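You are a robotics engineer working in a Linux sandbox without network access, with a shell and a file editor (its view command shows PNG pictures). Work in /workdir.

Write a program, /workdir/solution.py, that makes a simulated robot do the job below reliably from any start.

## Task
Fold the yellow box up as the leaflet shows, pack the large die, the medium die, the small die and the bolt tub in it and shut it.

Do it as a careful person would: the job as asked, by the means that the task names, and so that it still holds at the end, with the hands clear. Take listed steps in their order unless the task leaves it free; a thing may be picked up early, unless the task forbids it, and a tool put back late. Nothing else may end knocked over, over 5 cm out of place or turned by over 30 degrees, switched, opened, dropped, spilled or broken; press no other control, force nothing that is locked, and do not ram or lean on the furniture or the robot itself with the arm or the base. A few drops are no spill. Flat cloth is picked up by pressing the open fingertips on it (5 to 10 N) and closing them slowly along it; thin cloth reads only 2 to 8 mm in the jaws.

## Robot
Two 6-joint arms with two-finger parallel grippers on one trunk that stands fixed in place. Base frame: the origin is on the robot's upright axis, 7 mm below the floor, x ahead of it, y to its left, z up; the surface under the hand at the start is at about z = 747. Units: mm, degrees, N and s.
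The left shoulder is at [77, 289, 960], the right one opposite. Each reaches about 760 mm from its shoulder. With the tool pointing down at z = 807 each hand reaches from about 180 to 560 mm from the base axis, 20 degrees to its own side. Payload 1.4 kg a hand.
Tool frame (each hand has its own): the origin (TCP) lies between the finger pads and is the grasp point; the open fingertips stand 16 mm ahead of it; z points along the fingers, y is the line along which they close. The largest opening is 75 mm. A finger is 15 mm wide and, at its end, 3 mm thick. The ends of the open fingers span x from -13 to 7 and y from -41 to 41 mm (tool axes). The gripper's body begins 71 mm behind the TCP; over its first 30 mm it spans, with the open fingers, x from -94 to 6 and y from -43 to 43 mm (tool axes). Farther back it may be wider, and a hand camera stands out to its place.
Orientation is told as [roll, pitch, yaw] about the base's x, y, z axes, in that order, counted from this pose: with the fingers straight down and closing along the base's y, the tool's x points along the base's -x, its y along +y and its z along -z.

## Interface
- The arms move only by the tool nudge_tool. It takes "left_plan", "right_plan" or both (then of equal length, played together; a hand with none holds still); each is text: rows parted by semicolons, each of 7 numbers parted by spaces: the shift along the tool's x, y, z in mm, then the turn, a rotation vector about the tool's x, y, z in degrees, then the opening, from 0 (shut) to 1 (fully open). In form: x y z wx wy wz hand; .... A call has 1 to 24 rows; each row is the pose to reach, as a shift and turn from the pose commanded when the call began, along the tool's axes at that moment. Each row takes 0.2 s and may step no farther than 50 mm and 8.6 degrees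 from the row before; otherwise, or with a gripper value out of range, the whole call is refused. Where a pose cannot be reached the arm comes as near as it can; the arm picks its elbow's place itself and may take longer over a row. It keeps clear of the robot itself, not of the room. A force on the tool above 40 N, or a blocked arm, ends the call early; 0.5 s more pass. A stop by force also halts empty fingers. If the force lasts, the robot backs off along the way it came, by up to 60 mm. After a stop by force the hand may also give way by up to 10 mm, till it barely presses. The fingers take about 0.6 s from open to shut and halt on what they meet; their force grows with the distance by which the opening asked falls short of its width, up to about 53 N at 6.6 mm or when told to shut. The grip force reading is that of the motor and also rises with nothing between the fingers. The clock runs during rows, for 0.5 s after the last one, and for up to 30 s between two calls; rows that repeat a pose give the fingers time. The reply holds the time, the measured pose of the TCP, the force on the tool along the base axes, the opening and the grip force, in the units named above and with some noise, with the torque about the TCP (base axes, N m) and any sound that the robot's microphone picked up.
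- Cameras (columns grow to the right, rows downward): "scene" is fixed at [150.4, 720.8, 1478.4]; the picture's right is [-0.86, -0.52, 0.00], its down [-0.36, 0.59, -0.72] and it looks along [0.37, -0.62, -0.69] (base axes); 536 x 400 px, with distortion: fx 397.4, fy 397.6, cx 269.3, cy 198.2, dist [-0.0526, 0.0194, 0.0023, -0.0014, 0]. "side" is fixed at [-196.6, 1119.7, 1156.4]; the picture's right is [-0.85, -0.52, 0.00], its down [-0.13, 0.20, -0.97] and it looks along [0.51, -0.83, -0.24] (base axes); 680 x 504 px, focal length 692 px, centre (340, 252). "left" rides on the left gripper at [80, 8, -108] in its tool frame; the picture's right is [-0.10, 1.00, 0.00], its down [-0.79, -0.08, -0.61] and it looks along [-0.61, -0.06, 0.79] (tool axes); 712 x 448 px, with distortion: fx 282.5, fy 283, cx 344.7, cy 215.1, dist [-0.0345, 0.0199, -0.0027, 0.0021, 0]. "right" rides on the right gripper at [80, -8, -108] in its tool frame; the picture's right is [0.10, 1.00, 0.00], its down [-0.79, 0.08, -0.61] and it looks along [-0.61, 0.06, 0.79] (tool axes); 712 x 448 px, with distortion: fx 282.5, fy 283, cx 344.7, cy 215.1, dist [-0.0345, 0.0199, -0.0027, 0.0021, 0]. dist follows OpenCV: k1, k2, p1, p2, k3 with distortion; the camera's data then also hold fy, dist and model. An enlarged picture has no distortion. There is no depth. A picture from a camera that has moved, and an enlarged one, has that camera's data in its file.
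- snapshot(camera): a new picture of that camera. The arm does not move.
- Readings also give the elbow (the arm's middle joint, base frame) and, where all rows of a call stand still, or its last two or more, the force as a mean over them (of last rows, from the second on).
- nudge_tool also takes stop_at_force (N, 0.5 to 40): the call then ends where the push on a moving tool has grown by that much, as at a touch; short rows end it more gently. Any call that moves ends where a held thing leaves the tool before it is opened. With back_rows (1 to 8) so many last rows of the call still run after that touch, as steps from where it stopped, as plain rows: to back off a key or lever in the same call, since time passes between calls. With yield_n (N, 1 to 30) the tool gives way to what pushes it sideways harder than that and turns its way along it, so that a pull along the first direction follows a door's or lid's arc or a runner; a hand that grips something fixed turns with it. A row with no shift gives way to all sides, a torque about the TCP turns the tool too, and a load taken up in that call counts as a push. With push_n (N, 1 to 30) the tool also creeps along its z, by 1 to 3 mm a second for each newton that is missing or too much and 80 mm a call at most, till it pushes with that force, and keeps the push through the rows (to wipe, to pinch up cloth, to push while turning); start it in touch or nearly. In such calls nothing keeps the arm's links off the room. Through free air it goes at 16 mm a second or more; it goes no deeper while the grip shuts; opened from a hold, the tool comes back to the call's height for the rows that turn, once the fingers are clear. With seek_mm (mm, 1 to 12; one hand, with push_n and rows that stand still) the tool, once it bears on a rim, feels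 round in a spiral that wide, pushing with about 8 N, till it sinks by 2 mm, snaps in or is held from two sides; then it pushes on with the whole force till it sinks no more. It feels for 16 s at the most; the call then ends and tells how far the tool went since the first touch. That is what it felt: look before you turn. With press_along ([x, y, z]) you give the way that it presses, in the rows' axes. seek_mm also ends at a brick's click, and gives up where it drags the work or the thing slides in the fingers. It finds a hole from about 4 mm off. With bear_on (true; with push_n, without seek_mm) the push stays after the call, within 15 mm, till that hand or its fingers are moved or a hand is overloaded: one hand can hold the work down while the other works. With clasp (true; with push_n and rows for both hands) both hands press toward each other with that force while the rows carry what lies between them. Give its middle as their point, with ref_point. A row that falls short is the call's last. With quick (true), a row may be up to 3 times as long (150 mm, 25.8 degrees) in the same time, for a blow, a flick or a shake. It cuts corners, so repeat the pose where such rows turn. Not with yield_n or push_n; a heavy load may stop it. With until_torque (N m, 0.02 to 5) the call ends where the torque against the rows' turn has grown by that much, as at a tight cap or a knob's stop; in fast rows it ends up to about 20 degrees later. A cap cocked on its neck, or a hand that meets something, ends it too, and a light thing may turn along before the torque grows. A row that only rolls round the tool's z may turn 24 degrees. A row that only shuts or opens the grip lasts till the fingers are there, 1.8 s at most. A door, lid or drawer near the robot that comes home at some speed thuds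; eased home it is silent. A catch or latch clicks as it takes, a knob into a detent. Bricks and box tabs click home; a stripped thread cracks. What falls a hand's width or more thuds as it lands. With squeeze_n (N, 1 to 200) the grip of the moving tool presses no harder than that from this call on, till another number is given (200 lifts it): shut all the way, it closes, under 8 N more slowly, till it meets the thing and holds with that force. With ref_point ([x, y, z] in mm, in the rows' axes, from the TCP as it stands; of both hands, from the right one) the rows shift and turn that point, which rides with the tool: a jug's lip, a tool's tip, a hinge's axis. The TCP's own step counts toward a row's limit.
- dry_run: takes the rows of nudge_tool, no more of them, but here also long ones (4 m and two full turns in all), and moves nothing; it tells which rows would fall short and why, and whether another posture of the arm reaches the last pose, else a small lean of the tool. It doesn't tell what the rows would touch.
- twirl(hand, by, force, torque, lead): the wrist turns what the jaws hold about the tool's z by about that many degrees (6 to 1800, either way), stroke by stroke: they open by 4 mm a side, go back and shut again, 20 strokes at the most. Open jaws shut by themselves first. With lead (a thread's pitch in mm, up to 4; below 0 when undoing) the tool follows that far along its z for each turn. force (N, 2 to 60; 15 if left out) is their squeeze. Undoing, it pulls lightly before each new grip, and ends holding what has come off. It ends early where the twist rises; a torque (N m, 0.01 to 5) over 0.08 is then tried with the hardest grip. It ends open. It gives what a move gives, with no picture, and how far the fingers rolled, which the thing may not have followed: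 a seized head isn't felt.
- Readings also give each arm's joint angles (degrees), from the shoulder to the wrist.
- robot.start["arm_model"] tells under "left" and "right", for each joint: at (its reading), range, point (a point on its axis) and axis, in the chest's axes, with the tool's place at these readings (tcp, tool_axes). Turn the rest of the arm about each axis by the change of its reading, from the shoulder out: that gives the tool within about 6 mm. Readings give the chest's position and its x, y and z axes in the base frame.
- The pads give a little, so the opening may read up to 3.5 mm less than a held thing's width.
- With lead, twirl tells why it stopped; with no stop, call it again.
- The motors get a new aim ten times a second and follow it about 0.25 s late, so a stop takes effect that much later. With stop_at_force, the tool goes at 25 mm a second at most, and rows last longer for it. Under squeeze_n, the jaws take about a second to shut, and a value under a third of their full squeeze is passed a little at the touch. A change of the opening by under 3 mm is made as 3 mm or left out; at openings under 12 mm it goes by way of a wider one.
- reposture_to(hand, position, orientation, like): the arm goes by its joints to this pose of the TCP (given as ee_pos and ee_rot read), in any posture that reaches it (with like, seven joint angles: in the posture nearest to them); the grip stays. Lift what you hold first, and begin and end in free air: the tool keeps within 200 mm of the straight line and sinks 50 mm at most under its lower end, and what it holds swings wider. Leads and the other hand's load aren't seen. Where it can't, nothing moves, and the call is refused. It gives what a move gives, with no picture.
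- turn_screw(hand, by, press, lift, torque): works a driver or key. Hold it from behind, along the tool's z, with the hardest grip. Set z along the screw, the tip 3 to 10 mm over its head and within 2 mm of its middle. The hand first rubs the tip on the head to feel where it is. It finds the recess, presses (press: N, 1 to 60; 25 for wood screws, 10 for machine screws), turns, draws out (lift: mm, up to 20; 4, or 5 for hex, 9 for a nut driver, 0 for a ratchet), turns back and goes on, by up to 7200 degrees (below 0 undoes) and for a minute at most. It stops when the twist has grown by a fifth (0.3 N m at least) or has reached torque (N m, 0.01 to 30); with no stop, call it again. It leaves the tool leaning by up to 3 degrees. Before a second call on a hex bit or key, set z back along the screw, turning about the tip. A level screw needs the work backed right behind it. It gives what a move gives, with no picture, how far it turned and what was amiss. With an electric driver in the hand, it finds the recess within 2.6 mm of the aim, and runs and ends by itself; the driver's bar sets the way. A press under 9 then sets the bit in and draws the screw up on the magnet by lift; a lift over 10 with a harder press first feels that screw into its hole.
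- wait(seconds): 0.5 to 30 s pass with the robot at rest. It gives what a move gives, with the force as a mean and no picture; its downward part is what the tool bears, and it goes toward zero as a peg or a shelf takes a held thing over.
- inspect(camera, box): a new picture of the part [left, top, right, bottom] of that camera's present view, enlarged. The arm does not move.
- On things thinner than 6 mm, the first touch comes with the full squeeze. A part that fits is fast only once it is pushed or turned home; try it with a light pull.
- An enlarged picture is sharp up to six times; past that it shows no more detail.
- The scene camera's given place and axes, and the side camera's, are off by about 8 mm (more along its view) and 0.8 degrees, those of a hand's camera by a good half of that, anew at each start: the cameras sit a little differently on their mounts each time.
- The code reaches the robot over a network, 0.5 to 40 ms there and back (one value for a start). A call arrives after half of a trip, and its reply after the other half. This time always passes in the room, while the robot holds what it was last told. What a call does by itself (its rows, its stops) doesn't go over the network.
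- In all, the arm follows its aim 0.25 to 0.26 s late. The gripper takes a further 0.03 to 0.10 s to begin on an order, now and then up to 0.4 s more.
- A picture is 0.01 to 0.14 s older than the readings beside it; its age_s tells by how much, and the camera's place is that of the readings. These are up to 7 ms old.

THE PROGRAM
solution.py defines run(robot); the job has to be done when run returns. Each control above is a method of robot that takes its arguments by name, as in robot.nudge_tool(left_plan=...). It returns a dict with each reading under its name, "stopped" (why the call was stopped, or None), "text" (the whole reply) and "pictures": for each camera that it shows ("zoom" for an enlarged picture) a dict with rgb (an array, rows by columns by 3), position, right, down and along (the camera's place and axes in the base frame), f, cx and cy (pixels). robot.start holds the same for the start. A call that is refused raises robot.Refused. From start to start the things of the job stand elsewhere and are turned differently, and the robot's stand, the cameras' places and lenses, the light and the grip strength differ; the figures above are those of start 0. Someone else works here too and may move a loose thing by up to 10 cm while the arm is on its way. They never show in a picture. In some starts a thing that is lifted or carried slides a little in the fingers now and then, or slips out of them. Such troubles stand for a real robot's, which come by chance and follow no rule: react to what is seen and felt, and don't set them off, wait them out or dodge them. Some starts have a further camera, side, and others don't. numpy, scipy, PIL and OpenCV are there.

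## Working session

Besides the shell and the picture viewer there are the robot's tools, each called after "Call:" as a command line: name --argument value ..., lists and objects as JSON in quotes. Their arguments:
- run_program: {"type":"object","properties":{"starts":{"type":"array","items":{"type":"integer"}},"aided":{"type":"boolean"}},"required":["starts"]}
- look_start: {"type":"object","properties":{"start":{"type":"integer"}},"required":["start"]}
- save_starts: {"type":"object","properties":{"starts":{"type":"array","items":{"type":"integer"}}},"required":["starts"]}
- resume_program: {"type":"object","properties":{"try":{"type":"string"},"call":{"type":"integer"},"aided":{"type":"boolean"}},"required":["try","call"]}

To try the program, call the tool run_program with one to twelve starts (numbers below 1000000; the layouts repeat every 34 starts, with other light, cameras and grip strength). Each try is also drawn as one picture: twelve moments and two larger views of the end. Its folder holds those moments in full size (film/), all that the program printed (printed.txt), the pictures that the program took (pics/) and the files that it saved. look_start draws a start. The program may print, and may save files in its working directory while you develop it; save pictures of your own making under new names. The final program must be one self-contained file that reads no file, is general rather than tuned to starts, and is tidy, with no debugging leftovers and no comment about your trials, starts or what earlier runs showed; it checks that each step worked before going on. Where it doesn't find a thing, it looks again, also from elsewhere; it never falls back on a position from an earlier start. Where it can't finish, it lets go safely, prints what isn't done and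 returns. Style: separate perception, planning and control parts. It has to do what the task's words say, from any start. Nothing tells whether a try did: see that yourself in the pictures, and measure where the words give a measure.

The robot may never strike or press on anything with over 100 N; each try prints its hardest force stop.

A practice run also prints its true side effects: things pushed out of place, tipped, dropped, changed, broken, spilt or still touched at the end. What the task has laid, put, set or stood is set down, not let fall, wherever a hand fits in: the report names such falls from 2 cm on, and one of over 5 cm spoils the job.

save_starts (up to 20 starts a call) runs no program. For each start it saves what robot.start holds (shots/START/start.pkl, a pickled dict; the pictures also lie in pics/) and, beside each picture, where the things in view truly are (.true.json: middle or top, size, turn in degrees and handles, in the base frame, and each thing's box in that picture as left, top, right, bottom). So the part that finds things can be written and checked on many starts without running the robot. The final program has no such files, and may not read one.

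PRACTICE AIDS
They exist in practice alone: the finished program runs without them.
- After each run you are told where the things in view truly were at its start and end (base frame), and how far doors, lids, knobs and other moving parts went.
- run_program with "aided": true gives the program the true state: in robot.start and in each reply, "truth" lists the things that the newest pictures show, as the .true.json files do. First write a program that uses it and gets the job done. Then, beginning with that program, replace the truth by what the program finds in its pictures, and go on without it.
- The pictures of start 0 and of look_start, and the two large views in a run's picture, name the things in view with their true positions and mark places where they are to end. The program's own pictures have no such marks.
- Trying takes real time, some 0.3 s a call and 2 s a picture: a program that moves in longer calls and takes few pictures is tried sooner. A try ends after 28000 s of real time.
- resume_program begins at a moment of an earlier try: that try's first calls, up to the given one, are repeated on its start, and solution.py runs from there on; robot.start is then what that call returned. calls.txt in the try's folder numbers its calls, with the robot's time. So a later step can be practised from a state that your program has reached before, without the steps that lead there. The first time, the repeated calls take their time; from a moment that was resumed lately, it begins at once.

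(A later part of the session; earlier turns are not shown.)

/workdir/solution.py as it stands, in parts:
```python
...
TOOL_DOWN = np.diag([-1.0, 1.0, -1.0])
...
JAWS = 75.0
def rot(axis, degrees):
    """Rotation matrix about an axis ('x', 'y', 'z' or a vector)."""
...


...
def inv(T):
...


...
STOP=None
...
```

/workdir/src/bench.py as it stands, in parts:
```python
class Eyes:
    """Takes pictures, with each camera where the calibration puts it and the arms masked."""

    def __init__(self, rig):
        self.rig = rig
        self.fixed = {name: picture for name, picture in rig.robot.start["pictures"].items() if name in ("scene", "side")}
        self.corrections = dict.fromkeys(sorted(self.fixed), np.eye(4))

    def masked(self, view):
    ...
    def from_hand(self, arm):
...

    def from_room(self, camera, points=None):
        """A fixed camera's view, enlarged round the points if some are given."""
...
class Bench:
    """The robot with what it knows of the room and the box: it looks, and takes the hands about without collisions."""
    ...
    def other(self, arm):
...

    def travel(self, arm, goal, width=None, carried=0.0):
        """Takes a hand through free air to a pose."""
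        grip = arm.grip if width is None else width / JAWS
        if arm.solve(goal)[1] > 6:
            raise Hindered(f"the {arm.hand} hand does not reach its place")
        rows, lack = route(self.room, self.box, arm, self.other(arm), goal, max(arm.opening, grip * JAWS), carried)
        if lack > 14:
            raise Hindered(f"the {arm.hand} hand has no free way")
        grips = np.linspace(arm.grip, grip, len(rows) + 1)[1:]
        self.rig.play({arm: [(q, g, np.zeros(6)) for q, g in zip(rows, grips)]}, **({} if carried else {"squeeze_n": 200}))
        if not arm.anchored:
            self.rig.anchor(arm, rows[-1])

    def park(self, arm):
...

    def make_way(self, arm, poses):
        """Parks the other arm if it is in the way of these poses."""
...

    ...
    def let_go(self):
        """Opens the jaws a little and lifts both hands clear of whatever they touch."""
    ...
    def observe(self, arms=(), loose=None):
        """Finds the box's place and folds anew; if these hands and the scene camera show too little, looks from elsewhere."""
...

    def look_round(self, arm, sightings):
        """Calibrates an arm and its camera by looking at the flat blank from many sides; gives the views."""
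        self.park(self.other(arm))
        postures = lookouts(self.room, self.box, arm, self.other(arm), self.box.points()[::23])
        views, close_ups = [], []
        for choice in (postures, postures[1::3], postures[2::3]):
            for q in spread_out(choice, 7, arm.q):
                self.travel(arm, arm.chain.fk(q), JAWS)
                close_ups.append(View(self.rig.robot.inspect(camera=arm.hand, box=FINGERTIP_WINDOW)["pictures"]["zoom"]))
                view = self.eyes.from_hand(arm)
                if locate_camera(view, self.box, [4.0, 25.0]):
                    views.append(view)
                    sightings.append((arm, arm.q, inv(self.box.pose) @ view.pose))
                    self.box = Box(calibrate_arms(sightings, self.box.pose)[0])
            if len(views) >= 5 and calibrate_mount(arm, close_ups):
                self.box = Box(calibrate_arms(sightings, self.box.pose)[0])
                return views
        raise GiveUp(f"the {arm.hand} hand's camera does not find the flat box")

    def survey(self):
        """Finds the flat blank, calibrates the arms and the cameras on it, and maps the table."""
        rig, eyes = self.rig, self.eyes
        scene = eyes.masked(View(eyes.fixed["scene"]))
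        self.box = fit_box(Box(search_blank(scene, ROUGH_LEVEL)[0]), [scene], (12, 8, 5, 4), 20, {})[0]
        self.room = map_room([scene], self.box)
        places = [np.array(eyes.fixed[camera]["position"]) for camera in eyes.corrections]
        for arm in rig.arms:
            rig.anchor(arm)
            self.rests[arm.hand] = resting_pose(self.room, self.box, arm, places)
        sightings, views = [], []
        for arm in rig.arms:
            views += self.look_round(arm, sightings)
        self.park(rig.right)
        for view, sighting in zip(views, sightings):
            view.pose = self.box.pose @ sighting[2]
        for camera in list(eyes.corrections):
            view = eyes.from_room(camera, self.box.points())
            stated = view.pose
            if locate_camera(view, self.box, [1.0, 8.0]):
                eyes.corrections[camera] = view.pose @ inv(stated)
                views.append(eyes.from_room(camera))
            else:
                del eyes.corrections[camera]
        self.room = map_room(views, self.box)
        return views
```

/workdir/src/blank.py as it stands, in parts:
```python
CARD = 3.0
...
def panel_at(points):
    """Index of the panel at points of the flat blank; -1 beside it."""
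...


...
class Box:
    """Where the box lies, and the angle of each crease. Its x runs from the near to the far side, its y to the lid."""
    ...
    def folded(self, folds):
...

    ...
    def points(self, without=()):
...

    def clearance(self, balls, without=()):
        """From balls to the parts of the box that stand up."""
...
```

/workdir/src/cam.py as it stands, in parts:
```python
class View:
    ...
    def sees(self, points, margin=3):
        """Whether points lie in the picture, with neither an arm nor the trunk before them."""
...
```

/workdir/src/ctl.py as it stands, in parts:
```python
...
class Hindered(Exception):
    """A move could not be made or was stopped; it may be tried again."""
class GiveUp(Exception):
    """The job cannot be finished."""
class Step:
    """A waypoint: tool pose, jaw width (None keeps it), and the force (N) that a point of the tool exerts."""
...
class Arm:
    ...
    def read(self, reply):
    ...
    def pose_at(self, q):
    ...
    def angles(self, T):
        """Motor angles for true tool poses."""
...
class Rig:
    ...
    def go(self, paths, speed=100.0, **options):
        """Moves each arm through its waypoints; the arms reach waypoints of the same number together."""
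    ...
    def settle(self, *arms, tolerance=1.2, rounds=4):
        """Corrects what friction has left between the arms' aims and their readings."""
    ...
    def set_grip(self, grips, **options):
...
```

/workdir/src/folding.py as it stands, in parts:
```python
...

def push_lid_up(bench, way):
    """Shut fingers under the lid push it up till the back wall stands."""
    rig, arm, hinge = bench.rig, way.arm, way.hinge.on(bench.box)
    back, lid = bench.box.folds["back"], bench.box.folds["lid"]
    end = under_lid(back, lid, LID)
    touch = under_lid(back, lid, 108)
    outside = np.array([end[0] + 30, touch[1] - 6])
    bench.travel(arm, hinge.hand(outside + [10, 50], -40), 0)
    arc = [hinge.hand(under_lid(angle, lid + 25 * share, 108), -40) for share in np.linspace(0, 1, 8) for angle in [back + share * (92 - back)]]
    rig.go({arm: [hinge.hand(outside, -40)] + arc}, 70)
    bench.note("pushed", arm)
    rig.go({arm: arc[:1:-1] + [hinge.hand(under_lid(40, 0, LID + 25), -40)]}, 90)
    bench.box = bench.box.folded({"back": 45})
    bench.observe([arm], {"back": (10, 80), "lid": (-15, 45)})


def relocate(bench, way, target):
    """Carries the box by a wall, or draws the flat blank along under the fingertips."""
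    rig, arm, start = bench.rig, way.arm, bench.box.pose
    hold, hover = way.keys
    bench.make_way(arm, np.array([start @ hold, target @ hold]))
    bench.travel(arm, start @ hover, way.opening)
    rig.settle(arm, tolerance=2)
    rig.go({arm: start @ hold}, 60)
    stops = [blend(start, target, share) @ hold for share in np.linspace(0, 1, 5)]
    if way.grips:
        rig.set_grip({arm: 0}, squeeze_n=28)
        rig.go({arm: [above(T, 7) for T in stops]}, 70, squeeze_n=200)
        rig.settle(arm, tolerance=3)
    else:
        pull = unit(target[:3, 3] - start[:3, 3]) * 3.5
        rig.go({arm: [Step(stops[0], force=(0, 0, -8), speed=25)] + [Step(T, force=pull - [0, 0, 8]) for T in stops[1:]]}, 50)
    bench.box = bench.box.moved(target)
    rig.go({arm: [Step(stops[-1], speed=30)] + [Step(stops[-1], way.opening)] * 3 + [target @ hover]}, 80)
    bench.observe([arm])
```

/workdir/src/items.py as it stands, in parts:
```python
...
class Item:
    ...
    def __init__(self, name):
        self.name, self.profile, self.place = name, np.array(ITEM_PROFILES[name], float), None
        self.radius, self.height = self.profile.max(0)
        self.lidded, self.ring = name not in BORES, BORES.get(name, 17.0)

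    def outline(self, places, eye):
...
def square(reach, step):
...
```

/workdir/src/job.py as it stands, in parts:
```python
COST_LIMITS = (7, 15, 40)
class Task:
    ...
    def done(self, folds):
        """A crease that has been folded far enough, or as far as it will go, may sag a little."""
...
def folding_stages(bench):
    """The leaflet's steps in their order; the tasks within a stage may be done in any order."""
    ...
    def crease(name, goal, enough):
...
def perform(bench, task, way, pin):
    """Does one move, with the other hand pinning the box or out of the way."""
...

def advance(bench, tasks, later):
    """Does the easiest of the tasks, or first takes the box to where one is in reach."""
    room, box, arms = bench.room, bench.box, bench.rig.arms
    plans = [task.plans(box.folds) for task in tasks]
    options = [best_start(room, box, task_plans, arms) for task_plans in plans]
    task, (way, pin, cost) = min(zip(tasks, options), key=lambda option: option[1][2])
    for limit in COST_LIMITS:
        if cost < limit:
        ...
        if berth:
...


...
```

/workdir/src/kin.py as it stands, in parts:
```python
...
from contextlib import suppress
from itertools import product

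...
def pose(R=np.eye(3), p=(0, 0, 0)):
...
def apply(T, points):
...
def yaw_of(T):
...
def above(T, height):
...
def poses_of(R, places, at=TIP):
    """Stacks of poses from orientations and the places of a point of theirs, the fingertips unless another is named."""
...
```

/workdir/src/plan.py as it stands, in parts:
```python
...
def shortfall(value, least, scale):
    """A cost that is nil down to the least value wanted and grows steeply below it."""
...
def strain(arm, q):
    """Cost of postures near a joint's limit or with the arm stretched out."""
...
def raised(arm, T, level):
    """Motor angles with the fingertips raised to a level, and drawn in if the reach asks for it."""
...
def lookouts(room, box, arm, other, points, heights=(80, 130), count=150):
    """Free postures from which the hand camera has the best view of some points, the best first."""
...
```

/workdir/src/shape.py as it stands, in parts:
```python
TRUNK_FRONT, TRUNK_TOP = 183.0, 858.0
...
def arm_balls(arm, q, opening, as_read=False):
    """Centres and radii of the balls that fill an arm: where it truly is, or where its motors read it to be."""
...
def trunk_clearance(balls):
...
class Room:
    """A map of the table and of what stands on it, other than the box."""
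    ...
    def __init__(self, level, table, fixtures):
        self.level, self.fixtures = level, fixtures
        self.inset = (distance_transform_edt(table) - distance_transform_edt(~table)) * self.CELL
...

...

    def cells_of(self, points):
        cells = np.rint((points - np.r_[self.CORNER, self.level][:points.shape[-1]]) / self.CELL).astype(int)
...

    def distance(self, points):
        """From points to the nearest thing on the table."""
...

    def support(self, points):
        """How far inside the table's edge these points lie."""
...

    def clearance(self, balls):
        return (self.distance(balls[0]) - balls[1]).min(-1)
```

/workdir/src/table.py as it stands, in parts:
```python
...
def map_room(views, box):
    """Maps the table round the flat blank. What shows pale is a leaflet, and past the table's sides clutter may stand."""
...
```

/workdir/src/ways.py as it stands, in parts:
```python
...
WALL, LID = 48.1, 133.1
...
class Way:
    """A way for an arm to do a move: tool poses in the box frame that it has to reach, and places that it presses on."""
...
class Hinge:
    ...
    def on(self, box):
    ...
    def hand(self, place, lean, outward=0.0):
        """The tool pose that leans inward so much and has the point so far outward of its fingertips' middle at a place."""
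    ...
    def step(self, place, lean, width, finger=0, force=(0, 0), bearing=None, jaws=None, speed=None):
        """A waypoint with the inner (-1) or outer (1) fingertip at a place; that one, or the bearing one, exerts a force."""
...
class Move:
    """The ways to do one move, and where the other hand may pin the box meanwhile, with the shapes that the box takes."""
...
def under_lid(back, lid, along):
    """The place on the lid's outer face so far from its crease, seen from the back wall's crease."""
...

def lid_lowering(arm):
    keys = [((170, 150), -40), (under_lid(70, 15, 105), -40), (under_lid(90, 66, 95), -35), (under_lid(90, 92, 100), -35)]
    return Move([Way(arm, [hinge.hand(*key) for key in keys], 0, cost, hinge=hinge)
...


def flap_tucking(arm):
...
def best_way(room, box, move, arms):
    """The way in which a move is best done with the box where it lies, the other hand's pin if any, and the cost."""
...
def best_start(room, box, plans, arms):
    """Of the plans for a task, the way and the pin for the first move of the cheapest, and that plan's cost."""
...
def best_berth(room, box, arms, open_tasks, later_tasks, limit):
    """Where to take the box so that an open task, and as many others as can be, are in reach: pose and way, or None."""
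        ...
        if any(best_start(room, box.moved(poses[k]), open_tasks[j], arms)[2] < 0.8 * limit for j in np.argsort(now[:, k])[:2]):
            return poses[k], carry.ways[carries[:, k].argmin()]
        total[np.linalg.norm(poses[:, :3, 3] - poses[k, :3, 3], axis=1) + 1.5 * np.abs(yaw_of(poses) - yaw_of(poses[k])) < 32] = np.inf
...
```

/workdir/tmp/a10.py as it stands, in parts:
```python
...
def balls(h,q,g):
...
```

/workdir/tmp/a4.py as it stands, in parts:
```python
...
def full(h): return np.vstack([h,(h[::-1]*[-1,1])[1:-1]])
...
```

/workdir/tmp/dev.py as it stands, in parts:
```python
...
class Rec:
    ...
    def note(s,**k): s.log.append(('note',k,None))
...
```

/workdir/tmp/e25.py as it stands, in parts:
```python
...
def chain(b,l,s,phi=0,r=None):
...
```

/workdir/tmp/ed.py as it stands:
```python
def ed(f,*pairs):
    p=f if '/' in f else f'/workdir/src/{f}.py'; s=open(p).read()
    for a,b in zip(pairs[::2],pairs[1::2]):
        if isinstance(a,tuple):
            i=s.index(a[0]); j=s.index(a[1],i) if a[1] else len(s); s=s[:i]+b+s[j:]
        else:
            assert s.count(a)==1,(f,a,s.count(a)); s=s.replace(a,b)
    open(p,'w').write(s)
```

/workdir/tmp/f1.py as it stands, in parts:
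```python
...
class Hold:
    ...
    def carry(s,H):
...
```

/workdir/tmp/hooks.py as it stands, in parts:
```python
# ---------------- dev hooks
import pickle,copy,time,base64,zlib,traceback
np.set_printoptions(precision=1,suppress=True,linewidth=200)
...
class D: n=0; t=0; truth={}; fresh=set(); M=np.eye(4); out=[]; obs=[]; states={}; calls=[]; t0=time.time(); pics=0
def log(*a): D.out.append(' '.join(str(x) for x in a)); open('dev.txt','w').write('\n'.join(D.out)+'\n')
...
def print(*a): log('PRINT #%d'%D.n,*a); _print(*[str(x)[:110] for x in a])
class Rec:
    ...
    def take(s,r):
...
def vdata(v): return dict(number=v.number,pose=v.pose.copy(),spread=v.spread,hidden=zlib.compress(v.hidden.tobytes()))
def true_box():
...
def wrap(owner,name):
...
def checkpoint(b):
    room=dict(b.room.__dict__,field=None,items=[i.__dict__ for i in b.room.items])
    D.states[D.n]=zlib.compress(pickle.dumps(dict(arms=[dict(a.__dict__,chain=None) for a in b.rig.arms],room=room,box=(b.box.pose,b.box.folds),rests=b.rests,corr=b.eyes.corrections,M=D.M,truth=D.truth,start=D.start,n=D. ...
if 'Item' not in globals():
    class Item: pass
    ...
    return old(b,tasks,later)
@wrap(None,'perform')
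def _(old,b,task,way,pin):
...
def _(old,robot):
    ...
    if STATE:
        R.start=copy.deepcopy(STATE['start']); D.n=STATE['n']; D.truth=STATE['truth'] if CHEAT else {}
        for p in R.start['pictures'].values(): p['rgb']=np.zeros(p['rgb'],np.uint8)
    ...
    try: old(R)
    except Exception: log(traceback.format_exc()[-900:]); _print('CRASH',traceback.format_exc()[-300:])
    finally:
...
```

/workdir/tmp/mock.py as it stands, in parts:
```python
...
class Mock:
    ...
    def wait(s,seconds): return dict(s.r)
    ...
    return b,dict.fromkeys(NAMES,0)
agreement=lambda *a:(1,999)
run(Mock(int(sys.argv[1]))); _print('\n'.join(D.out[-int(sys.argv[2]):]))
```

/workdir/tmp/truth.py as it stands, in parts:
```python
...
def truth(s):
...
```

```bash
cd /workdir && python3 - <<'E'
exec(open('tmp/ed.py').read())
ed('shape',('        self.level, self.fixtures = level, fixtures','    def cells_of'),'''        self.level, self.items = level, []
        self.inset = (distance_transform_edt(table) - distance_transform_edt(~table)) * self.CELL
        free = fixtures[..., None] <= np.arange(70) * self.CELL
        free[0, 0] = False
        self.field = ((distance_transform_edt(free) - 0.5) * self.CELL).astype(np.float32)

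''',('    def distance(self, points):','    def support'),'''    def distance(self, points, without=None):
        """From points to the nearest thing on the table."""
        least = self.field[self.cells_of(points)]
        for item in self.items:
            if item is not without and item.place is not None:
                x, y, z = np.moveaxis(points - item.place, -1, 0)
                least = np.minimum(least, np.maximum(np.hypot(x, y) - item.radius, z - item.height))
        return least

''','''    def clearance(self, balls):
        return (self.distance(balls[0]) - balls[1]).min(-1)''','''    def clearance(self, balls, without=None):
        return (self.distance(balls[0], without) - balls[1]).min(-1)

    def places(self, inset):
        """Points of the table at least so far inside its edge."""
        cells = self.CELLS[(self.inset > inset) & (self.CELLS[..., 0] > TRUNK_FRONT + 20)]
        return np.c_[cells, np.full(len(cells), self.level)]''')
ed('ways','def lid_lowering(arm):\n    keys = [((170, 150), -40),','def lid_lowering(arm):\n    keys = [((160, 105), -40), ((170, 150), -40),')
ed('bench','''    def travel(self, arm, goal, width=None, carried=0.0):
        """Takes a hand through free air to a pose."""''','''    def travel(self, arm, goal, width=None, weight=0.0):
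        """Takes a hand, and what it holds if that has a weight (N), through free air to a pose."""''',
"grip * JAWS), carried)","grip * JAWS), 15 * (weight > 0))",
'''[(q, g, np.zeros(6)) for q, g in zip(rows, grips)]}, **({} if carried else {"squeeze_n": 200}))
        if not arm.anchored:''','''[(q, g, np.eye(6)[2] * weight) for q, g in zip(rows, grips)]}, **({} if weight else {"squeeze_n": 200}))
        if not arm.anchored and not weight:''',
'    def look_round(self','''    def look_at(self, arm, points, rank=0):
        """A view of some points from a good place for the hand's camera; a higher rank gives a less good one."""
        postures = lookouts(self.room, self.box, arm, self.other(arm), points)
        if not len(postures):
            raise Hindered(f"the {arm.hand} hand has no place to look from")
        self.travel(arm, arm.pose_at(postures[min(rank, len(postures) - 1)]), JAWS)
        return self.eyes.from_hand(arm)

    def find(self, items):
        """Finds items anew: the right hand looks from one place after another till it has seen each close by."""
        arm, places = self.rig.right, self.room.places(-60)
        places = places[np.linalg.norm(places - arm.chain.points[0], axis=1) < SEARCH_RADIUS]
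        places[:, 2] += CARD * (panel_at(apply(inv(self.box.pose), places)[:, :2]) == 0)
        unseen, close = places[self.room.support(places) > 0][::23], []
        self.park(self.rig.left)
        far = [self.eyes.from_room(camera, unseen) for camera in self.eyes.corrections]
        for look in range(9):
            found = find_items(items, places, far + close, self.box)
            sure = {item: place for item, place in found.items() if item_scores(item, place[None], close, self.box, 3)[0] > ITEM_SEEN}
            for item in items:
                item.place = found.get(item)
            if len(sure) == len(items):
                return
            doubtful = np.array([place for item, place in found.items() if item not in sure])
            close.append(self.look_at(arm, doubtful if len(doubtful) and look % 3 < 2 else unseen, 12 * look))
            left = ~close[-1].sees(unseen) | (np.linalg.norm(unseen - close[-1].pose[:3, 3], axis=1) > 380)
            unseen = unseen[left] if left.any() else unseen
        raise GiveUp("the " + " and the ".join(item.name for item in items if item not in sure) + " cannot be found")

    def look_round(self''','''        self.room = map_room(views, self.box)
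        return views''','''        self.room = map_room(views, self.box)
        self.room.items = [Item(name) for name in ITEM_PROFILES]
        self.find(self.room.items)''','class Eyes:','SEARCH_RADIUS = 830.0\n\n\nclass Eyes:')
ed('folding',('def push_lid_up','def relocate'),'''def on_lid(hinge, back, lid, along, lean=-40, press=0):
    """The waypoint with shut fingers on the lid's outer face, so far from its crease."""
    return hinge.step(under_lid(back, lid, along), lean, 4, -1, (0, -press), jaws=0)


def raise_back_wall(bench, way):
    """Shut fingers behind the lid push till the back wall stands. Gives their path, the lid's angle and their place on it."""
    hinge, back, lid = way.hinge.on(bench.box), bench.box.folds["back"], bench.box.folds["lid"]
    along, give = (108, 25) if lid < 22 else (25, 4)
    touch = under_lid(back, lid, along)
    outside = np.array([max(under_lid(back, lid, LID)[0], touch[0]) + 30, touch[1] - 6])
    bench.travel(way.arm, hinge.hand(outside + [10, 50], -40), 0)
    arc = [on_lid(hinge, back + share * (92 - back), lid + share * give, along) for share in np.linspace(0, 1, 8)]
    bench.rig.go({way.arm: [hinge.hand(outside, -40)] + arc}, 60)
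    return arc, lid + give, along


def push_lid_up(bench, way):
    """Creases the back wall, so that the lid stays up."""
    arc = raise_back_wall(bench, way)[0]
    bench.note("pushed", way.arm)
    bench.rig.go({way.arm: arc[:1:-1] + [way.hinge.on(bench.box).hand(under_lid(40, 0, LID + 25), -40)]}, 90)
    bench.box = bench.box.folded({"back": 45})
    bench.observe([way.arm], {"back": (10, 80), "lid": (-15, 45)})


''')
open('src/packing.py','w').write('''def take_up(bench, item, places):
    """Finds an item close by, grips it and lifts it. Gives the arm, the place to take it to and the tool pose there."""
    rig, width = bench.rig, min(2 * item.radius + GRIP_ROOM, JAWS)
    for _ in range(4):
        arm, grip, place, release, _ = best_transfer(bench.room, bench.box, rig.arms, item, places)
        bench.make_way(arm, np.array([grip, release]))
        bench.travel(arm, grip @ APPROACH, width)
        rig.settle(arm, tolerance=3)
        seen_at, likeness, _ = pinpoint(item, item.place, [bench.eyes.from_hand(arm)], bench.box)
        if likeness > ITEM_SEEN and np.linalg.norm(seen_at - item.place) < 10:
            break
        bench.find([item])
    else:
        raise Hindered(f"the {item.name} does not stay in sight")
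    grip, item.place = pose(p=seen_at - item.place) @ grip, seen_at
    rig.go({arm: [grip @ APPROACH, grip @ pose(p=(0, 0, -10))]}, 60)
    rig.settle(arm, tolerance=2)
    rig.go({arm: grip}, 40)
    rig.set_grip({arm: 0}, squeeze_n=25 if item.lidded else 45)
    bench.note("gripped", arm)
    check_hold(arm, item)
    item.place = None
    rig.go({arm: Step(arm.pose_at(raised(arm, grip, bench.room.level + 50)), force=(0, 0, item.weight))}, 80)
    return arm, place, release


def check_hold(arm, item):
    if arm.opening < item.radius:
        raise Hindered(f"the {item.name} is not in the hand")


def transfer(bench, item, places):
    """Takes an item to the best of some places and sets it down there."""
    rig = bench.rig
    arm, place, release = take_up(bench, item, places)
    bench.travel(arm, above(release, OVER_WALL), weight=item.weight)
    bench.note("carried", arm)
    rig.settle(arm, tolerance=2)
    check_hold(arm, item)
    rig.go({arm: [Step(above(release, 8), force=(0, 0, item.weight)), Step(release, force=(0, 0, -3), speed=15)]}, 50)
    bench.note("down", arm)
    check_hold(arm, item)
    width = arm.opening + 12
    rig.go({arm: [Step(release, width)] * 3 + [above(release, OVER_WALL)]}, 70, squeeze_n=200)
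    item.place = place
    rig.set_grip({arm: 1})
    item.place, likeness, _ = pinpoint(item, place, [bench.eyes.from_hand(arm)], bench.box)
    if likeness < ITEM_SEEN:
        bench.find([item])


def set_aside(bench, item):
    """Stands an item on a free part of the table that is easy to reach."""
    transfer(bench, item, free_places(bench.room, bench.box, bench.rig.right, item))


def is_packed(box, item):
    return (np.abs(apply(inv(box.pose), item.place)[:2] - [0, 2]) + item.radius < [74, 54]).all()


def pack(bench, item):
    """Puts an item into a free corner of the box; one that stands too far off is first brought nearer."""
    room, box = bench.room, bench.box
    corners = free_corners(room, box, item)
    if best_transfer(room, box, bench.rig.arms, item, corners)[-1] > 25 and not item.fetched:
        item.fetched = True
        set_aside(bench, item)
    else:
        transfer(bench, item, corners)


def shut_lid(bench, lowering, tucking):
    """One hand lowers the lid, the other tucks its flap in behind the front wall, and the first presses it home."""
    rig, upper, lower = bench.rig, lowering.arm, tucking.arm
    bench.make_way(upper, bench.box.pose @ lowering.keys)
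    _, lid, along = raise_back_wall(bench, lowering)
    hinge = lowering.hinge.on(bench.box)
    rig.go({upper: [on_lid(hinge, 90, *stage, -35) for stage in np.linspace((lid, along), (66, 95), 6)[1:]]}, 50)
    rig.settle(upper, tolerance=2)
    bench.box = bench.box.folded({"back": 90, "lid": 66})
    bench.travel(lower, tucking.hinge.on(bench.box).hand((45, 95), -40), 0)
    bench.observe([lower], {"back": (70, 95), "lid": (40, 90), "flap": (30, 100)})
    hinge, front = lowering.hinge.on(bench.box), tucking.hinge.on(bench.box)

    def tuck(outward, up, push=0.0):
        return front.step((outward, up), -40, 0, force=(-push, 0))

    rig.go({lower: tuck(28, 94)})
    rig.settle(lower, tolerance=2)
    rig.go({lower: [tuck(6, 84), tuck(-8, 75, 1.5), tuck(-21, 71, 2)]}, 30)
    bench.note("tucked", lower)
    rig.go({upper: on_lid(hinge, 90, 80, 95, -35, 1), lower: tuck(-14, 56, 2)}, 20)
    bench.note("lowered", upper)
    rig.go({lower: [tuck(8, 64), tuck(60, 100)]}, 50)
    rig.go({upper: [on_lid(hinge, 90, 90, 100, -35, 2), on_lid(hinge, 90, 92, 100, -35, 8)]}, 30)
    bench.note("home", upper)
    rig.go({upper: [on_lid(hinge, 90, angle, 100, -35) for angle in (90, 70, 50, 20)]}, 50)
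    bench.box = bench.box.folded({"back": 90, "lid": 89, "flap": 90})
    rig.take(rig.robot.wait(seconds=5))
    bench.observe([lower, upper], {"back": (30, 95), "lid": (10, 95)})
''')
open('src/ways.py','a').write('''

GRIP_TILTS = np.arange(-50, 51, 10)
GRIP_ATTITUDES = np.array([[rot("z", heading) @ rot("y", tilt) @ TOOL_DOWN for heading in range(0, 360, 10)] for tilt in GRIP_TILTS])
GRIP_POINT, GRIP_HEIGHT, GRIP_ROOM, OVER_WALL = np.array([-2.0, 0.0, 6.0]), 19.0, 26.0, 56.0
APPROACH = pose(p=(0, 0, -52))
CORNERS = np.array([(x, y, CARD) for y in (28, -22) for x in (37, -37)])


def grips_at(room, box, arm, item, place, play):
    """Tool poses, by tilt and heading, with the jaws round an item at a place and so much wider than it, and their costs."""
    poses = poses_of(GRIP_ATTITUDES, place + [0, 0, GRIP_HEIGHT], GRIP_POINT)
    q = arm.angles(poses)
    centres, radii = balls = arm_balls(arm, q, 2 * item.radius + play)
    cost = strain(arm, q) + strain(arm, arm.angles(poses @ APPROACH)) + (GRIP_TILTS[:, None] / 20) ** 2
    cost += shortfall(trunk_clearance(balls), 24, 10) + shortfall((centres[..., 2] - radii)[..., radii > 7].min(-1) - room.level, 18, 6)
    return poses, cost + shortfall(np.minimum(room.clearance(balls, item), box.clearance(balls)), 12, 5)


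def best_transfer(room, box, arms, item, places):
    """How best to take an item to one of the places: arm, tool pose at the item, place, tool pose there, and cost."""
    options = []
    for arm in arms:
        grips, grip_costs = grips_at(room, box, arm, item, item.place, GRIP_ROOM)
        for rank, place in enumerate(places):
            releases, costs = grips_at(room, box, arm, item, place, 10)
            costs += strain(arm, arm.angles(above(releases, OVER_WALL)))
            total = grip_costs.min(1) + costs.min(1) + rank
            tilt = total.argmin()
            options.append((arm, grips[tilt, grip_costs[tilt].argmin()], place, releases[tilt, costs[tilt].argmin()], total[tilt]))
    if not options:
        raise GiveUp(f"there is no free place for the {item.name}")
    return min(options, key=lambda option: option[-1])


def free_corners(room, box, item):
    """The places in the box that have room for an item: its corners or, failing those, the roomiest other place."""
    corners = apply(box.pose, CORNERS)
    others = apply(box.pose, square(48, 4) * [1, 0.6, 1] + [0, 2, CARD])
    corners = corners[room.distance(corners, item) > item.radius + 2]
    return corners if len(corners) else others[[room.distance(others, item).argmax()]]


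def free_places(room, box, arm, item):
    """Places on the table, the handiest for an arm first, with room round them."""
    places = room.places(40)[::7]
    from_box = cKDTree(box.points()[:, :2]).query(places[:, :2])[0]
    places = places[(room.distance(places + [0, 0, 10], item) > 55) & (from_box > 75)]
    return places[np.argsort(np.linalg.norm(places - arm.chain.points[0] - [380, 0, 0], axis=1))[:24:3]]


def stowing(arm):
    """Upright ways to reach each corner of the box."""
    return Move([Way(arm, poses_of(R, np.vstack([CORNERS + [0, 0, 8], CORNERS + [0, 0, 8 + OVER_WALL]])), 55)
                 for R in GRIP_ATTITUDES[GRIP_TILTS == 0][0, 9::18]])
''')
ed('items','''        self.lidded, self.ring = name not in BORES, BORES.get(name, 17.0)''','''        self.lidded, self.ring = name not in BORES, BORES.get(name, 17.0)
        self.weight, self.fetched = 0.5 if self.lidded else self.radius ** 2 * self.height / 8000, False''')
ed('job',('def advance',None),'''def bring_in_reach(bench, choices, later=()):
    """Clears the table and shifts the box till one of some tasks is in reach, each given by its plans.

    Gives the number of the easiest, its way and its pin."""
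    room, arms = bench.room, bench.rig.arms
    for _ in range(8):
        options = [(k, *best_start(room, bench.box, plans, arms)) for k, plans in enumerate(choices)]
        *best, cost = min(options, key=lambda option: option[-1])
        for limit in COST_LIMITS:
            if cost < limit:
                return best
            if berth := best_berth(room, bench.box, arms, choices, later, limit):
                relocate(bench, *berth)
                break
            if limit > COST_LIMITS[0] and (item := item_in_the_way(room, bench.box, arms, choices, limit)):
                set_aside(bench, item)
                break
        else:
            break
    raise GiveUp("the box cannot be brought within reach")


def persist(bench, step, tries):
    """Repeats a step till it tells that nothing is left to do; after a hindrance the hands let go and all is looked at anew."""
    hindered = False
    for _ in range(tries):
        try:
            if hindered:
                bench.let_go()
                bench.observe()
                if lost := [item for item in bench.room.items if item.place is None]:
                    bench.find(lost)
            hindered = False
            if step():
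                return True
        except Hindered as trouble:
            print("Trying again:", trouble)
            hindered = True
    return False


def fold_next(bench, stage, later):
    """Does one move for the easiest open task of a stage; tells whether the cameras show none to be open."""
    folds = bench.box.folds
    left = [task for task in stage if not task.done(folds)]
    for task in left:
        if not task.tries:
            raise GiveUp(f"the {task.label} does not fold")
    if left:
        k, way, pin = bring_in_reach(bench, *([task.plans(folds) for task in tasks] for tasks in (left, later)))
        perform(bench, left[k], way, pin)
    return not left


def last_moves(rig):
    return [lid_lowering(rig.left), flap_tucking(rig.right), stowing(rig.right)]


def pack_next(bench):
    """Packs the first item that is not in the box; tells whether a last look shows them all in it."""
    left = [item for item in bench.room.items if not is_packed(bench.box, item)]
    if len(left) == len(bench.room.items):
        bring_in_reach(bench, [[last_moves(bench.rig)]])
    if left:
        pack(bench, left[0])
    else:
        bench.find(bench.room.items)
    bench.observe([bench.rig.right])
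    return not left and all(is_packed(bench.box, item) for item in bench.room.items)


def shut_next(bench):
    """Shuts the lid unless the cameras show it shut, and tells whether they do."""
    if not is_shut(bench.box):
        shut_lid(bench, *(best_way(bench.room, bench.box, move, bench.rig.arms)[0] for move in last_moves(bench.rig)[:2]))
    return is_shut(bench.box)


def is_shut(box):
    return box.folds["back"] > 82 and box.folds["back"] + box.folds["lid"] > 175


def do_job(bench):
    bench.survey()
    stages = folding_stages(bench)
    for k, stage in enumerate(stages):
        if not persist(bench, partial(fold_next, bench, stage, sum(stages[k + 1:], [])), 12 * len(stage)):
            raise GiveUp("the box is not folded up")
    if not persist(bench, partial(pack_next, bench), 20):
        raise GiveUp("the box is not packed")
    if not persist(bench, partial(shut_next, bench), 4):
        raise GiveUp("the lid does not stay shut")


def run(robot):
    bench = Bench(robot)
    try:
        do_job(bench)
        print("The box is folded, packed and shut.")
    except (GiveUp, Hindered, robot.Refused) as trouble:
        print("Not done:", trouble)
        bench.let_go()
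    for arm in bench.rig.arms:
        with suppress(Hindered, robot.Refused):
            bench.park(arm)
''')
ed('ways','            return poses[k], carry.ways[carries[:, k].argmin()]','            return carry.ways[carries[:, k].argmin()], poses[k]',
'GRIP_TILTS = np.arange','''def item_in_the_way(room, box, arms, open_tasks, limit):
    """The item nearest to the box of the fewest that have to go for an open task to come in reach, or None."""
    items = sorted(room.items, key=lambda item: np.linalg.norm(box.points() - item.place, axis=1).min())
    cleared = copy(room)
    for gone in [[item] for item in items] + [items[:2], items[:3]]:
        cleared.items = [item for item in items if item not in gone]
        if best_berth(cleared, box, arms, open_tasks, [], limit):
            return gone[0]
    return None


GRIP_TILTS = np.arange''')
ed('kin','from itertools import product','from copy import copy\nfrom functools import partial\nfrom itertools import product')
ed('/workdir/tmp/hooks.py','import pickle,copy,time','from copy import deepcopy\nimport pickle,time',
("    room=dict(b.room.__dict__","    D.states"),"    room=(D.room,[i.__dict__ for i in b.room.items])\n",
("if 'Item' not in globals","@wrap(None,'perform')"),'''@wrap(Room,'__init__')
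def _(old,r,*a): D.room=a; old(r,*a)
@wrap(None,'map_room')
def _(old,views,box):
    D.obs.append(dict(survey=[vdata(v) for v in views],pose=box.pose,truth=deepcopy(D.truth))); D.level=box.pose[2,3]
    if D.truth: D.M=np.eye(4); D.M=box.pose@inv(true_box().pose)
    return old(views,box)
def ierr(i,p): return '%.0f'%np.linalg.norm(apply(D.M,D.truth[i.name]['centre'])[:2]-p[:2])+('T%s'%D.truth[i.name]['tilt'] if D.truth[i.name].get('tilt',0)>5 else '') if i.name in D.truth else '(%.0f,%.0f)'%tuple(p[:2])
@wrap(None,'find_items')
def _(old,items,places,views,box):
    D.finding=True; r=old(items,places,views,box); D.finding=False
    D.obs.append(dict(n=D.n,items=[i.name for i in items],views=[vdata(v) for v in views],pose=box.pose,folds=box.folds,truth=deepcopy(D.truth)))
    log('   find#%d'%D.n,len(views),[i.name[0]+ierr(i,p) for i,p in r.items()]); return r
@wrap(None,'pinpoint')
def _(old,i,near,views,box):
    r=old(i,near,views,box)
    if not getattr(D,'finding',0):
        D.obs.append(dict(n=D.n,items=[i.name],near=near,views=[vdata(v) for v in views],pose=box.pose,folds=box.folds,truth=deepcopy(D.truth)))
        log('   spot#%d %s shift %s like %.2f err'%(D.n,i.name,(r[0]-near)[:2],r[1]),ierr(i,r[0]))
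    return r
@wrap(Bench,'survey')
def _(old,b):
    if STATE:
        for a,d in zip(b.rig.arms,STATE['arms']): d.pop('chain'); a.__dict__.update(d)
        r=STATE['room']
        if isinstance(r,dict): r=((r['level'],r['inset']>0,r['fixtures']),[dict(place=np.r_[d['place'],r['level']]) for d in r['items']])
        b.room=Room(*r[0]); b.room.items=[Item(n) for n in ITEM_PROFILES]
        for i,d in zip(b.room.items,r[1]): i.place=d['place']
        b.box=Box(*STATE['box']); b.rests=STATE['rests']; b.eyes.corrections=STATE['corr']; D.M=STATE['M']; D.level=b.room.level
        b.observe(); return
    old(b)
    log('survey #%d t=%.0f wall %.0f'%(D.n,D.t,time.time()-D.t0),len(D.res),'rms',np.sqrt(((D.res*[1.5,1.5,1.5,.35,.35,.35])**2).mean(0)),list(b.eyes.corrections),b.box.pose[:3,3],'%.0f'%yaw_of(b.box.pose))
@wrap(None,'fold_next')
def _(old,b,stage,later):
    if STATE and STATE.get('left',99)<len(later): return True
    D.left=len(later); checkpoint(b)
    if any(t.label==STOP for t in stage): raise SystemError('dev stop')
    return old(b,stage,later)
for _n in('pack_next','shut_next'):
    @wrap(None,_n)
    def _(old,b,_n=_n):
        if STATE and STATE.get('left',99)==-2 and _n[0]=='p': return True
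        D.left=-1-(_n[0]=='s'); checkpoint(b); log('#%d t=%.0f %s -'%(D.n,D.t,_n[:4]))
        if STOP==_n[:4]: raise SystemError('dev stop')
        return old(b)
''',"start=D.start,n=D.n)","start=D.start,n=D.n,left=D.left)","R.start=copy.deepcopy","R.start=deepcopy",
"    except Exception: log(traceback","    except SystemError: pass\n    except Exception: log(traceback")
ed('/workdir/tmp/mock.py',"agreement=lambda *a:(1,999)",'''agreement=lambda *a:(1,999)
calibrate_mount=lambda *a:True
TT=truth(int(sys.argv[1]))
find_items=lambda items,pl,v,b:{i:np.r_[TT[i.name]['centre'][:2],b.pose[2,3]] if i.place is None else i.place for i in items}
item_scores=lambda *a:np.ones((2,1))*bool(a[2])
pinpoint=lambda i,n,*a:(n,1,1)
check_hold=lambda *a:None
Bench.note=lambda *a:None''')
E
sed -i 's/folding job/folding packing job/' src/ORDER; python3 tmp/mk.py && python3 tmp/mock.py 27 14 | cut -c1-160
```

```text
2286 lines
The box is folded, packed and shut.
#324 t=529/26 flap l (0, 1, 0) 
#335 t=547/26 near_wing l (200, -1, 0) 
#348 t=572/26 near_wing l (200, -1, 0) 
#360 t=594/27 lid l (0, 1, 0) pin [  0. -10.] tilt 20
#384 t=632/27 back l (-35, 1, -12) pin [  0. -10.] tilt 20
#402 t=661 pack -
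#426 t=693 carry l to (400,20,30)
#471 t=754 pack -
#498 t=787 pack -
#525 t=821 pack -
#552 t=853 pack -
#559 t=855 shut -
PRINT #587 The box is folded, packed and shut.
END #589 t=905 wall 43
```

Call:
run_program --starts '[10,21,26]' --aided true

```text
start 10: the program ran to its end; ended at 828 s after 471 calls; force stops 0; side effects: none; picture: runs/101_start10/film.png
truly, at the start (base frame, mm): yellow box middle [433.0, 79.0, 733.0], turned 8.0 degrees; large die middle [606.0, -165.0, 748.0], turned -45.0 degrees; yellow box inside top [433.0, 81.0, 734.0], turned 8.0 degrees; medium die middle [403.0, -212.0, 746.0], turned 47.0 degrees; small die middle [490.0, -215.0, 745.0], turned 85.0 degrees; bolt tub middle [366.0, -135.0, 747.0], turned 47.0 degrees; yellow box left side middle [324.0, 64.0, 733.0], turned to 0.0 degrees (shut 90.0, open 0.0); yellow box left front ear middle [337.0, -32.0, 733.0], turned to -0.0 degrees (shut 90.0, open 0.0); yellow box left back ear middle [311.0, 159.0, 733.0], turned to 0.0 degrees (shut 90.0, open 0.0); yellow box front wall middle [446.0, -15.0, 733.0], turned to -0.0 degrees (shut 90.0, open 0.0); yellow box wall top middle [450.0, -43.0, 733.0], turned to -0.0 degrees (shut 90.0, open 0.0); yellow box back wall middle [420.0, 174.0, 733.0], turned to -0.0 degrees (shut 90.0, open 0.0); yellow box inner wall middle [454.0, -69.0, 733.0], turned to 0.0 degrees (shut 90.0, open 0.0); yellow box left lid wing middle [309.0, 253.0, 733.0], turned to 0.0 degrees (shut 90.0, open 0.0); yellow box lid middle [408.0, 264.0, 733.0], turned to -0.0 degrees (shut 90.0, open 0.0); yellow box right side middle [543.0, 94.0, 733.0], turned to 0.0 degrees (shut 90.0, open 0.0)
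truly, at the end (base frame, mm): yellow box middle [413.0, 83.0, 733.0], turned 12.0 degrees; large die middle [606.0, -165.0, 748.0], turned -45.0 degrees; yellow box inside top [413.0, 84.0, 734.0], turned 12.0 degrees; medium die middle [403.0, -212.0, 746.0], turned 47.0 degrees; small die middle [490.0, -215.0, 745.0], turned 85.0 degrees; bolt tub middle [366.0, -135.0, 747.0], turned 47.0 degrees; yellow box lid flap middle [359.0, 349.0, 733.0], turned to 0.8 degrees (shut 90.0, open 0.0); yellow box lid middle [376.0, 265.0, 733.0], turned to -0.1 degrees (shut 90.0, open 0.0); yellow box right lid wing middle [473.0, 288.0, 733.0], turned to 0.0 degrees (shut 90.0, open 0.0); yellow box left lid wing middle [277.0, 248.0, 733.0], turned to 0.0 degrees (shut 90.0, open 0.0); yellow box back wall middle [394.0, 176.0, 733.0], turned to 0.1 degrees (shut 90.0, open 0.0); yellow box right back ear middle [462.0, 163.0, 761.0], turned to 89.2 degrees (shut 90.0, open 0.0); caddy middle [451.0, 637.0, 744.0], turned -90.0 degrees; yellow box left back ear middle [337.0, 136.0, 761.0], turned to 90.3 degrees (shut 90.0, open 0.0); yellow box right side middle [502.0, 101.0, 756.0], turned to 79.5 degrees (shut 90.0, open 0.0); yellow box left side middle [324.0, 64.0, 756.0], turned to 79.7 degrees (shut 90.0, open 0.0)
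truly, parts that move: yellow box left side turns from 90 (shut) to 0 (open) degrees: 0 at the start, 0 to 140.2 on the way, 79.7 at the end; yellow box left front ear turns from 90 (shut) to 0 (open) degrees: -0 at the start, -11.5 to 166.9 on the way, 91.1 at the end; yellow box left back ear turns from 90 (shut) to 0 (open) degrees: 0 at the start, -11.5 to 165.3 on the way, 90.3 at the end; yellow box front wall turns from 90 (shut) to 0 (open) degrees: -0 at the start, -7 to 91.9 on the way, 52.5 at the end; yellow box wall top turns from 90 (shut) to 0 (open) degrees: -0 at the start, -0.2 to 48.6 on the way, 25.8 at the end; yellow box back wall turns from 90 (shut) to 0 (open) degrees: -0 at the start, -4.8 to 1.9 on the way, 0.1 at the end; yellow box inner wall turns from 90 (shut) to 0 (open) degrees: 0 at the start, -0.4 to 52.8 on the way, 26.1 at the end; yellow box left lid wing turns from 90 (shut) to 0 (open) degrees: 0 at the start, 0 to 0 on the way, 0 at the end
Not done: the front does not fold

start 21: the program ran to its end; ended at 693 s after 403 calls; force stops 0; side effects: none; picture: runs/101_start21/film.png
truly, at the start (base frame, mm): yellow box middle [431.0, 101.0, 747.0], turned 10.0 degrees; large die middle [468.0, -178.0, 762.0], turned -132.0 degrees; yellow box inside top [431.0, 102.0, 748.0], turned 10.0 degrees; medium die middle [274.0, -77.0, 760.0], turned 166.0 degrees; small die middle [359.0, -219.0, 759.0], turned 170.0 degrees; bolt tub middle [445.0, -95.0, 761.0], turned 6.0 degrees; yellow box left side middle [322.0, 82.0, 747.0], turned to 0.0 degrees (shut 90.0, open 0.0); yellow box left back ear middle [306.0, 176.0, 747.0], turned to 0.0 degrees (shut 90.0, open 0.0); yellow box left front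 ear middle [339.0, -14.0, 747.0], turned to -0.0 degrees (shut 90.0, open 0.0); yellow box back wall middle [415.0, 195.0, 747.0], turned to -0.0 degrees (shut 90.0, open 0.0); yellow box front wall middle [448.0, 6.0, 747.0], turned to -0.0 degrees (shut 90.0, open 0.0); yellow box wall top middle [452.0, -21.0, 747.0], turned to -0.0 degrees (shut 90.0, open 0.0); yellow box left lid wing middle [300.0, 270.0, 747.0], turned to 0.0 degrees (shut 90.0, open 0.0); yellow box inner wall middle [457.0, -47.0, 747.0], turned to 0.0 degrees (shut 90.0, open 0.0); yellow box lid middle [399.0, 284.0, 747.0], turned to -0.0 degrees (shut 90.0, open 0.0); yellow box right side middle [540.0, 120.0, 747.0], turned to 0.0 degrees (shut 90.0, open 0.0)
truly, at the end (base frame, mm): yellow box middle [416.0, 106.0, 747.0], turned -24.0 degrees; large die middle [468.0, -178.0, 762.0], turned -132.0 degrees; yellow box inside top [417.0, 108.0, 748.0], turned -24.0 degrees; medium die middle [274.0, -77.0, 760.0], turned 166.0 degrees; small die middle [359.0, -219.0, 759.0], turned 170.0 degrees; bolt tub middle [445.0, -96.0, 761.0], turned 6.0 degrees; yellow box left lid wing middle [402.0, 320.0, 747.0], turned to 0.0 degrees (shut 90.0, open 0.0); yellow box left back ear middle [384.0, 196.0, 776.0], turned to 89.0 degrees (shut 90.0, open 0.0); yellow box lid flap middle [527.0, 355.0, 747.0], turned to 0.2 degrees (shut 90.0, open 0.0); yellow box lid middle [492.0, 276.0, 747.0], turned to -0.0 degrees (shut 90.0, open 0.0); yellow box back wall middle [455.0, 194.0, 747.0], turned to 0.0 degrees (shut 90.0, open 0.0); yellow box left side middle [332.0, 144.0, 770.0], turned to 77.1 degrees (shut 90.0, open 0.0); caddy middle [486.0, 637.0, 758.0], turned -95.0 degrees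; yellow box right back ear middle [505.0, 144.0, 776.0], turned to 85.0 degrees (shut 90.0, open 0.0); yellow box right lid wing middle [584.0, 238.0, 747.0], turned to 0.1 degrees (shut 90.0, open 0.0); yellow box left front ear middle [330.0, 70.0, 777.0], turned to 90.3 degrees (shut 90.0, open 0.0)
truly, parts that move: yellow box left side turns from 90 (shut) to 0 (open) degrees: 0 at the start, 0 to 136.1 on the way, 77.1 at the end; yellow box left back ear turns from 90 (shut) to 0 (open) degrees: 0 at the start, -3 to 165.1 on the way, 89 at the end; yellow box left front ear turns from 90 (shut) to 0 (open) degrees: -0 at the start, -3 to 161.1 on the way, 90.3 at the end; yellow box back wall turns from 90 (shut) to 0 (open) degrees: -0 at the start, -3.7 to 0.6 on the way, 0 at the end; yellow box front wall turns from 90 (shut) to 0 (open) degrees: -0 at the start, -1.5 to 9.7 on the way, 0 at the end; yellow box wall top turns from 90 (shut) to 0 (open) degrees: -0 at the start, -0.4 to 1.7 on the way, 0.7 at the end; yellow box left lid wing turns from 90 (shut) to 0 (open) degrees: 0 at the start, 0 to 0 on the way, 0 at the end; yellow box inner wall turns from 90 (shut) to 0 (open) degrees: 0 at the start, -0.7 to 0.7 on the way, -0.7 at the end
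Not done: the top does not fold

start 26: the program ran to its end; ended at 768 s after 421 calls; force stops 0; side effects: none; picture: runs/101_start26/film.png
truly, at the start (base frame, mm): yellow box middle [409.0, 171.0, 751.0], turned 5.0 degrees; large die middle [427.0, -46.0, 766.0], turned 68.0 degrees; yellow box inside top [409.0, 173.0, 752.0], turned 5.0 degrees; medium die middle [373.0, -154.0, 764.0], turned 149.0 degrees; small die middle [546.0, -152.0, 763.0], turned -156.0 degrees; bolt tub middle [293.0, -68.0, 765.0], turned -179.0 degrees; yellow box left front ear middle [306.0, 65.0, 751.0], turned to -0.0 degrees (shut 90.0, open 0.0); yellow box left side middle [298.0, 162.0, 751.0], turned to 0.0 degrees (shut 90.0, open 0.0); yellow box inner wall middle [421.0, 22.0, 751.0], turned to 0.0 degrees (shut 90.0, open 0.0); yellow box front wall middle [417.0, 76.0, 751.0], turned to -0.0 degrees (shut 90.0, open 0.0); yellow box wall top middle [419.0, 48.0, 751.0], turned to -0.0 degrees (shut 90.0, open 0.0); yellow box left back ear middle [291.0, 257.0, 751.0], turned to 0.0 degrees (shut 90.0, open 0.0); yellow box back wall middle [401.0, 267.0, 751.0], turned to -0.0 degrees (shut 90.0, open 0.0); yellow box right front ear middle [527.0, 83.0, 751.0], turned to -0.0 degrees (shut 90.0, open 0.0); yellow box left lid wing middle [293.0, 352.0, 751.0], turned to 0.0 degrees (shut 90.0, open 0.0); yellow box right side middle [519.0, 180.0, 751.0], turned to 0.0 degrees (shut 90.0, open 0.0)
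truly, at the end (base frame, mm): yellow box middle [321.0, 139.0, 751.0], turned 1.0 degrees; large die middle [415.0, -56.0, 766.0], turned 65.0 degrees; yellow box inside top [321.0, 141.0, 752.0], turned 1.0 degrees; medium die middle [373.0, -154.0, 764.0], turned 149.0 degrees; small die middle [546.0, -152.0, 763.0], turned -156.0 degrees; bolt tub middle [293.0, -68.0, 765.0], turned -179.0 degrees; yellow box lid flap middle [317.0, 411.0, 751.0], turned to 0.6 degrees (shut 90.0, open 0.0); yellow box right lid wing middle [418.0, 329.0, 751.0], turned to 0.1 degrees (shut 90.0, open 0.0); yellow box lid middle [318.0, 325.0, 751.0], turned to -0.0 degrees (shut 90.0, open 0.0); yellow box right back ear middle [384.0, 210.0, 779.0], turned to 85.5 degrees (shut 90.0, open 0.0); yellow box back wall middle [319.0, 235.0, 751.0], turned to 0.0 degrees (shut 90.0, open 0.0); yellow box left lid wing middle [218.0, 327.0, 751.0], turned to 0.0 degrees (shut 90.0, open 0.0); yellow box left back ear middle [255.0, 206.0, 780.0], turned to 90.0 degrees (shut 90.0, open 0.0); yellow box right side middle [412.0, 140.0, 775.0], turned to 79.3 degrees (shut 90.0, open 0.0); caddy middle [392.0, 673.0, 762.0], turned -85.0 degrees; yellow box left side middle [230.0, 138.0, 775.0], turned to 79.0 degrees (shut 90.0, open 0.0)
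truly, parts that move: yellow box left front ear turns from 90 (shut) to 0 (open) degrees: -0 at the start, -10.2 to 166.4 on the way, 89.9 at the end; yellow box left side turns from 90 (shut) to 0 (open) degrees: 0 at the start, 0 to 139.7 on the way, 79 at the end; yellow box inner wall turns from 90 (shut) to 0 (open) degrees: 0 at the start, 0 to 36.5 on the way, 16.3 at the end; yellow box front wall turns from 90 (shut) to 0 (open) degrees: -0 at the start, -2.3 to 94.6 on the way, 51.4 at the end; yellow box wall top turns from 90 (shut) to 0 (open) degrees: -0 at the start, -0.2 to 95 on the way, 51 at the end; yellow box left back ear turns from 90 (shut) to 0 (open) degrees: 0 at the start, -10.2 to 164 on the way, 90 at the end; yellow box back wall turns from 90 (shut) to 0 (open) degrees: -0 at the start, -1.2 to 0.6 on the way, 0 at the end; yellow box right front ear turns from 90 (shut) to 0 (open) degrees: -0 at the start, -8.7 to 156.1 on the way, 88.9 at the end
Not done: the front does not fold
```

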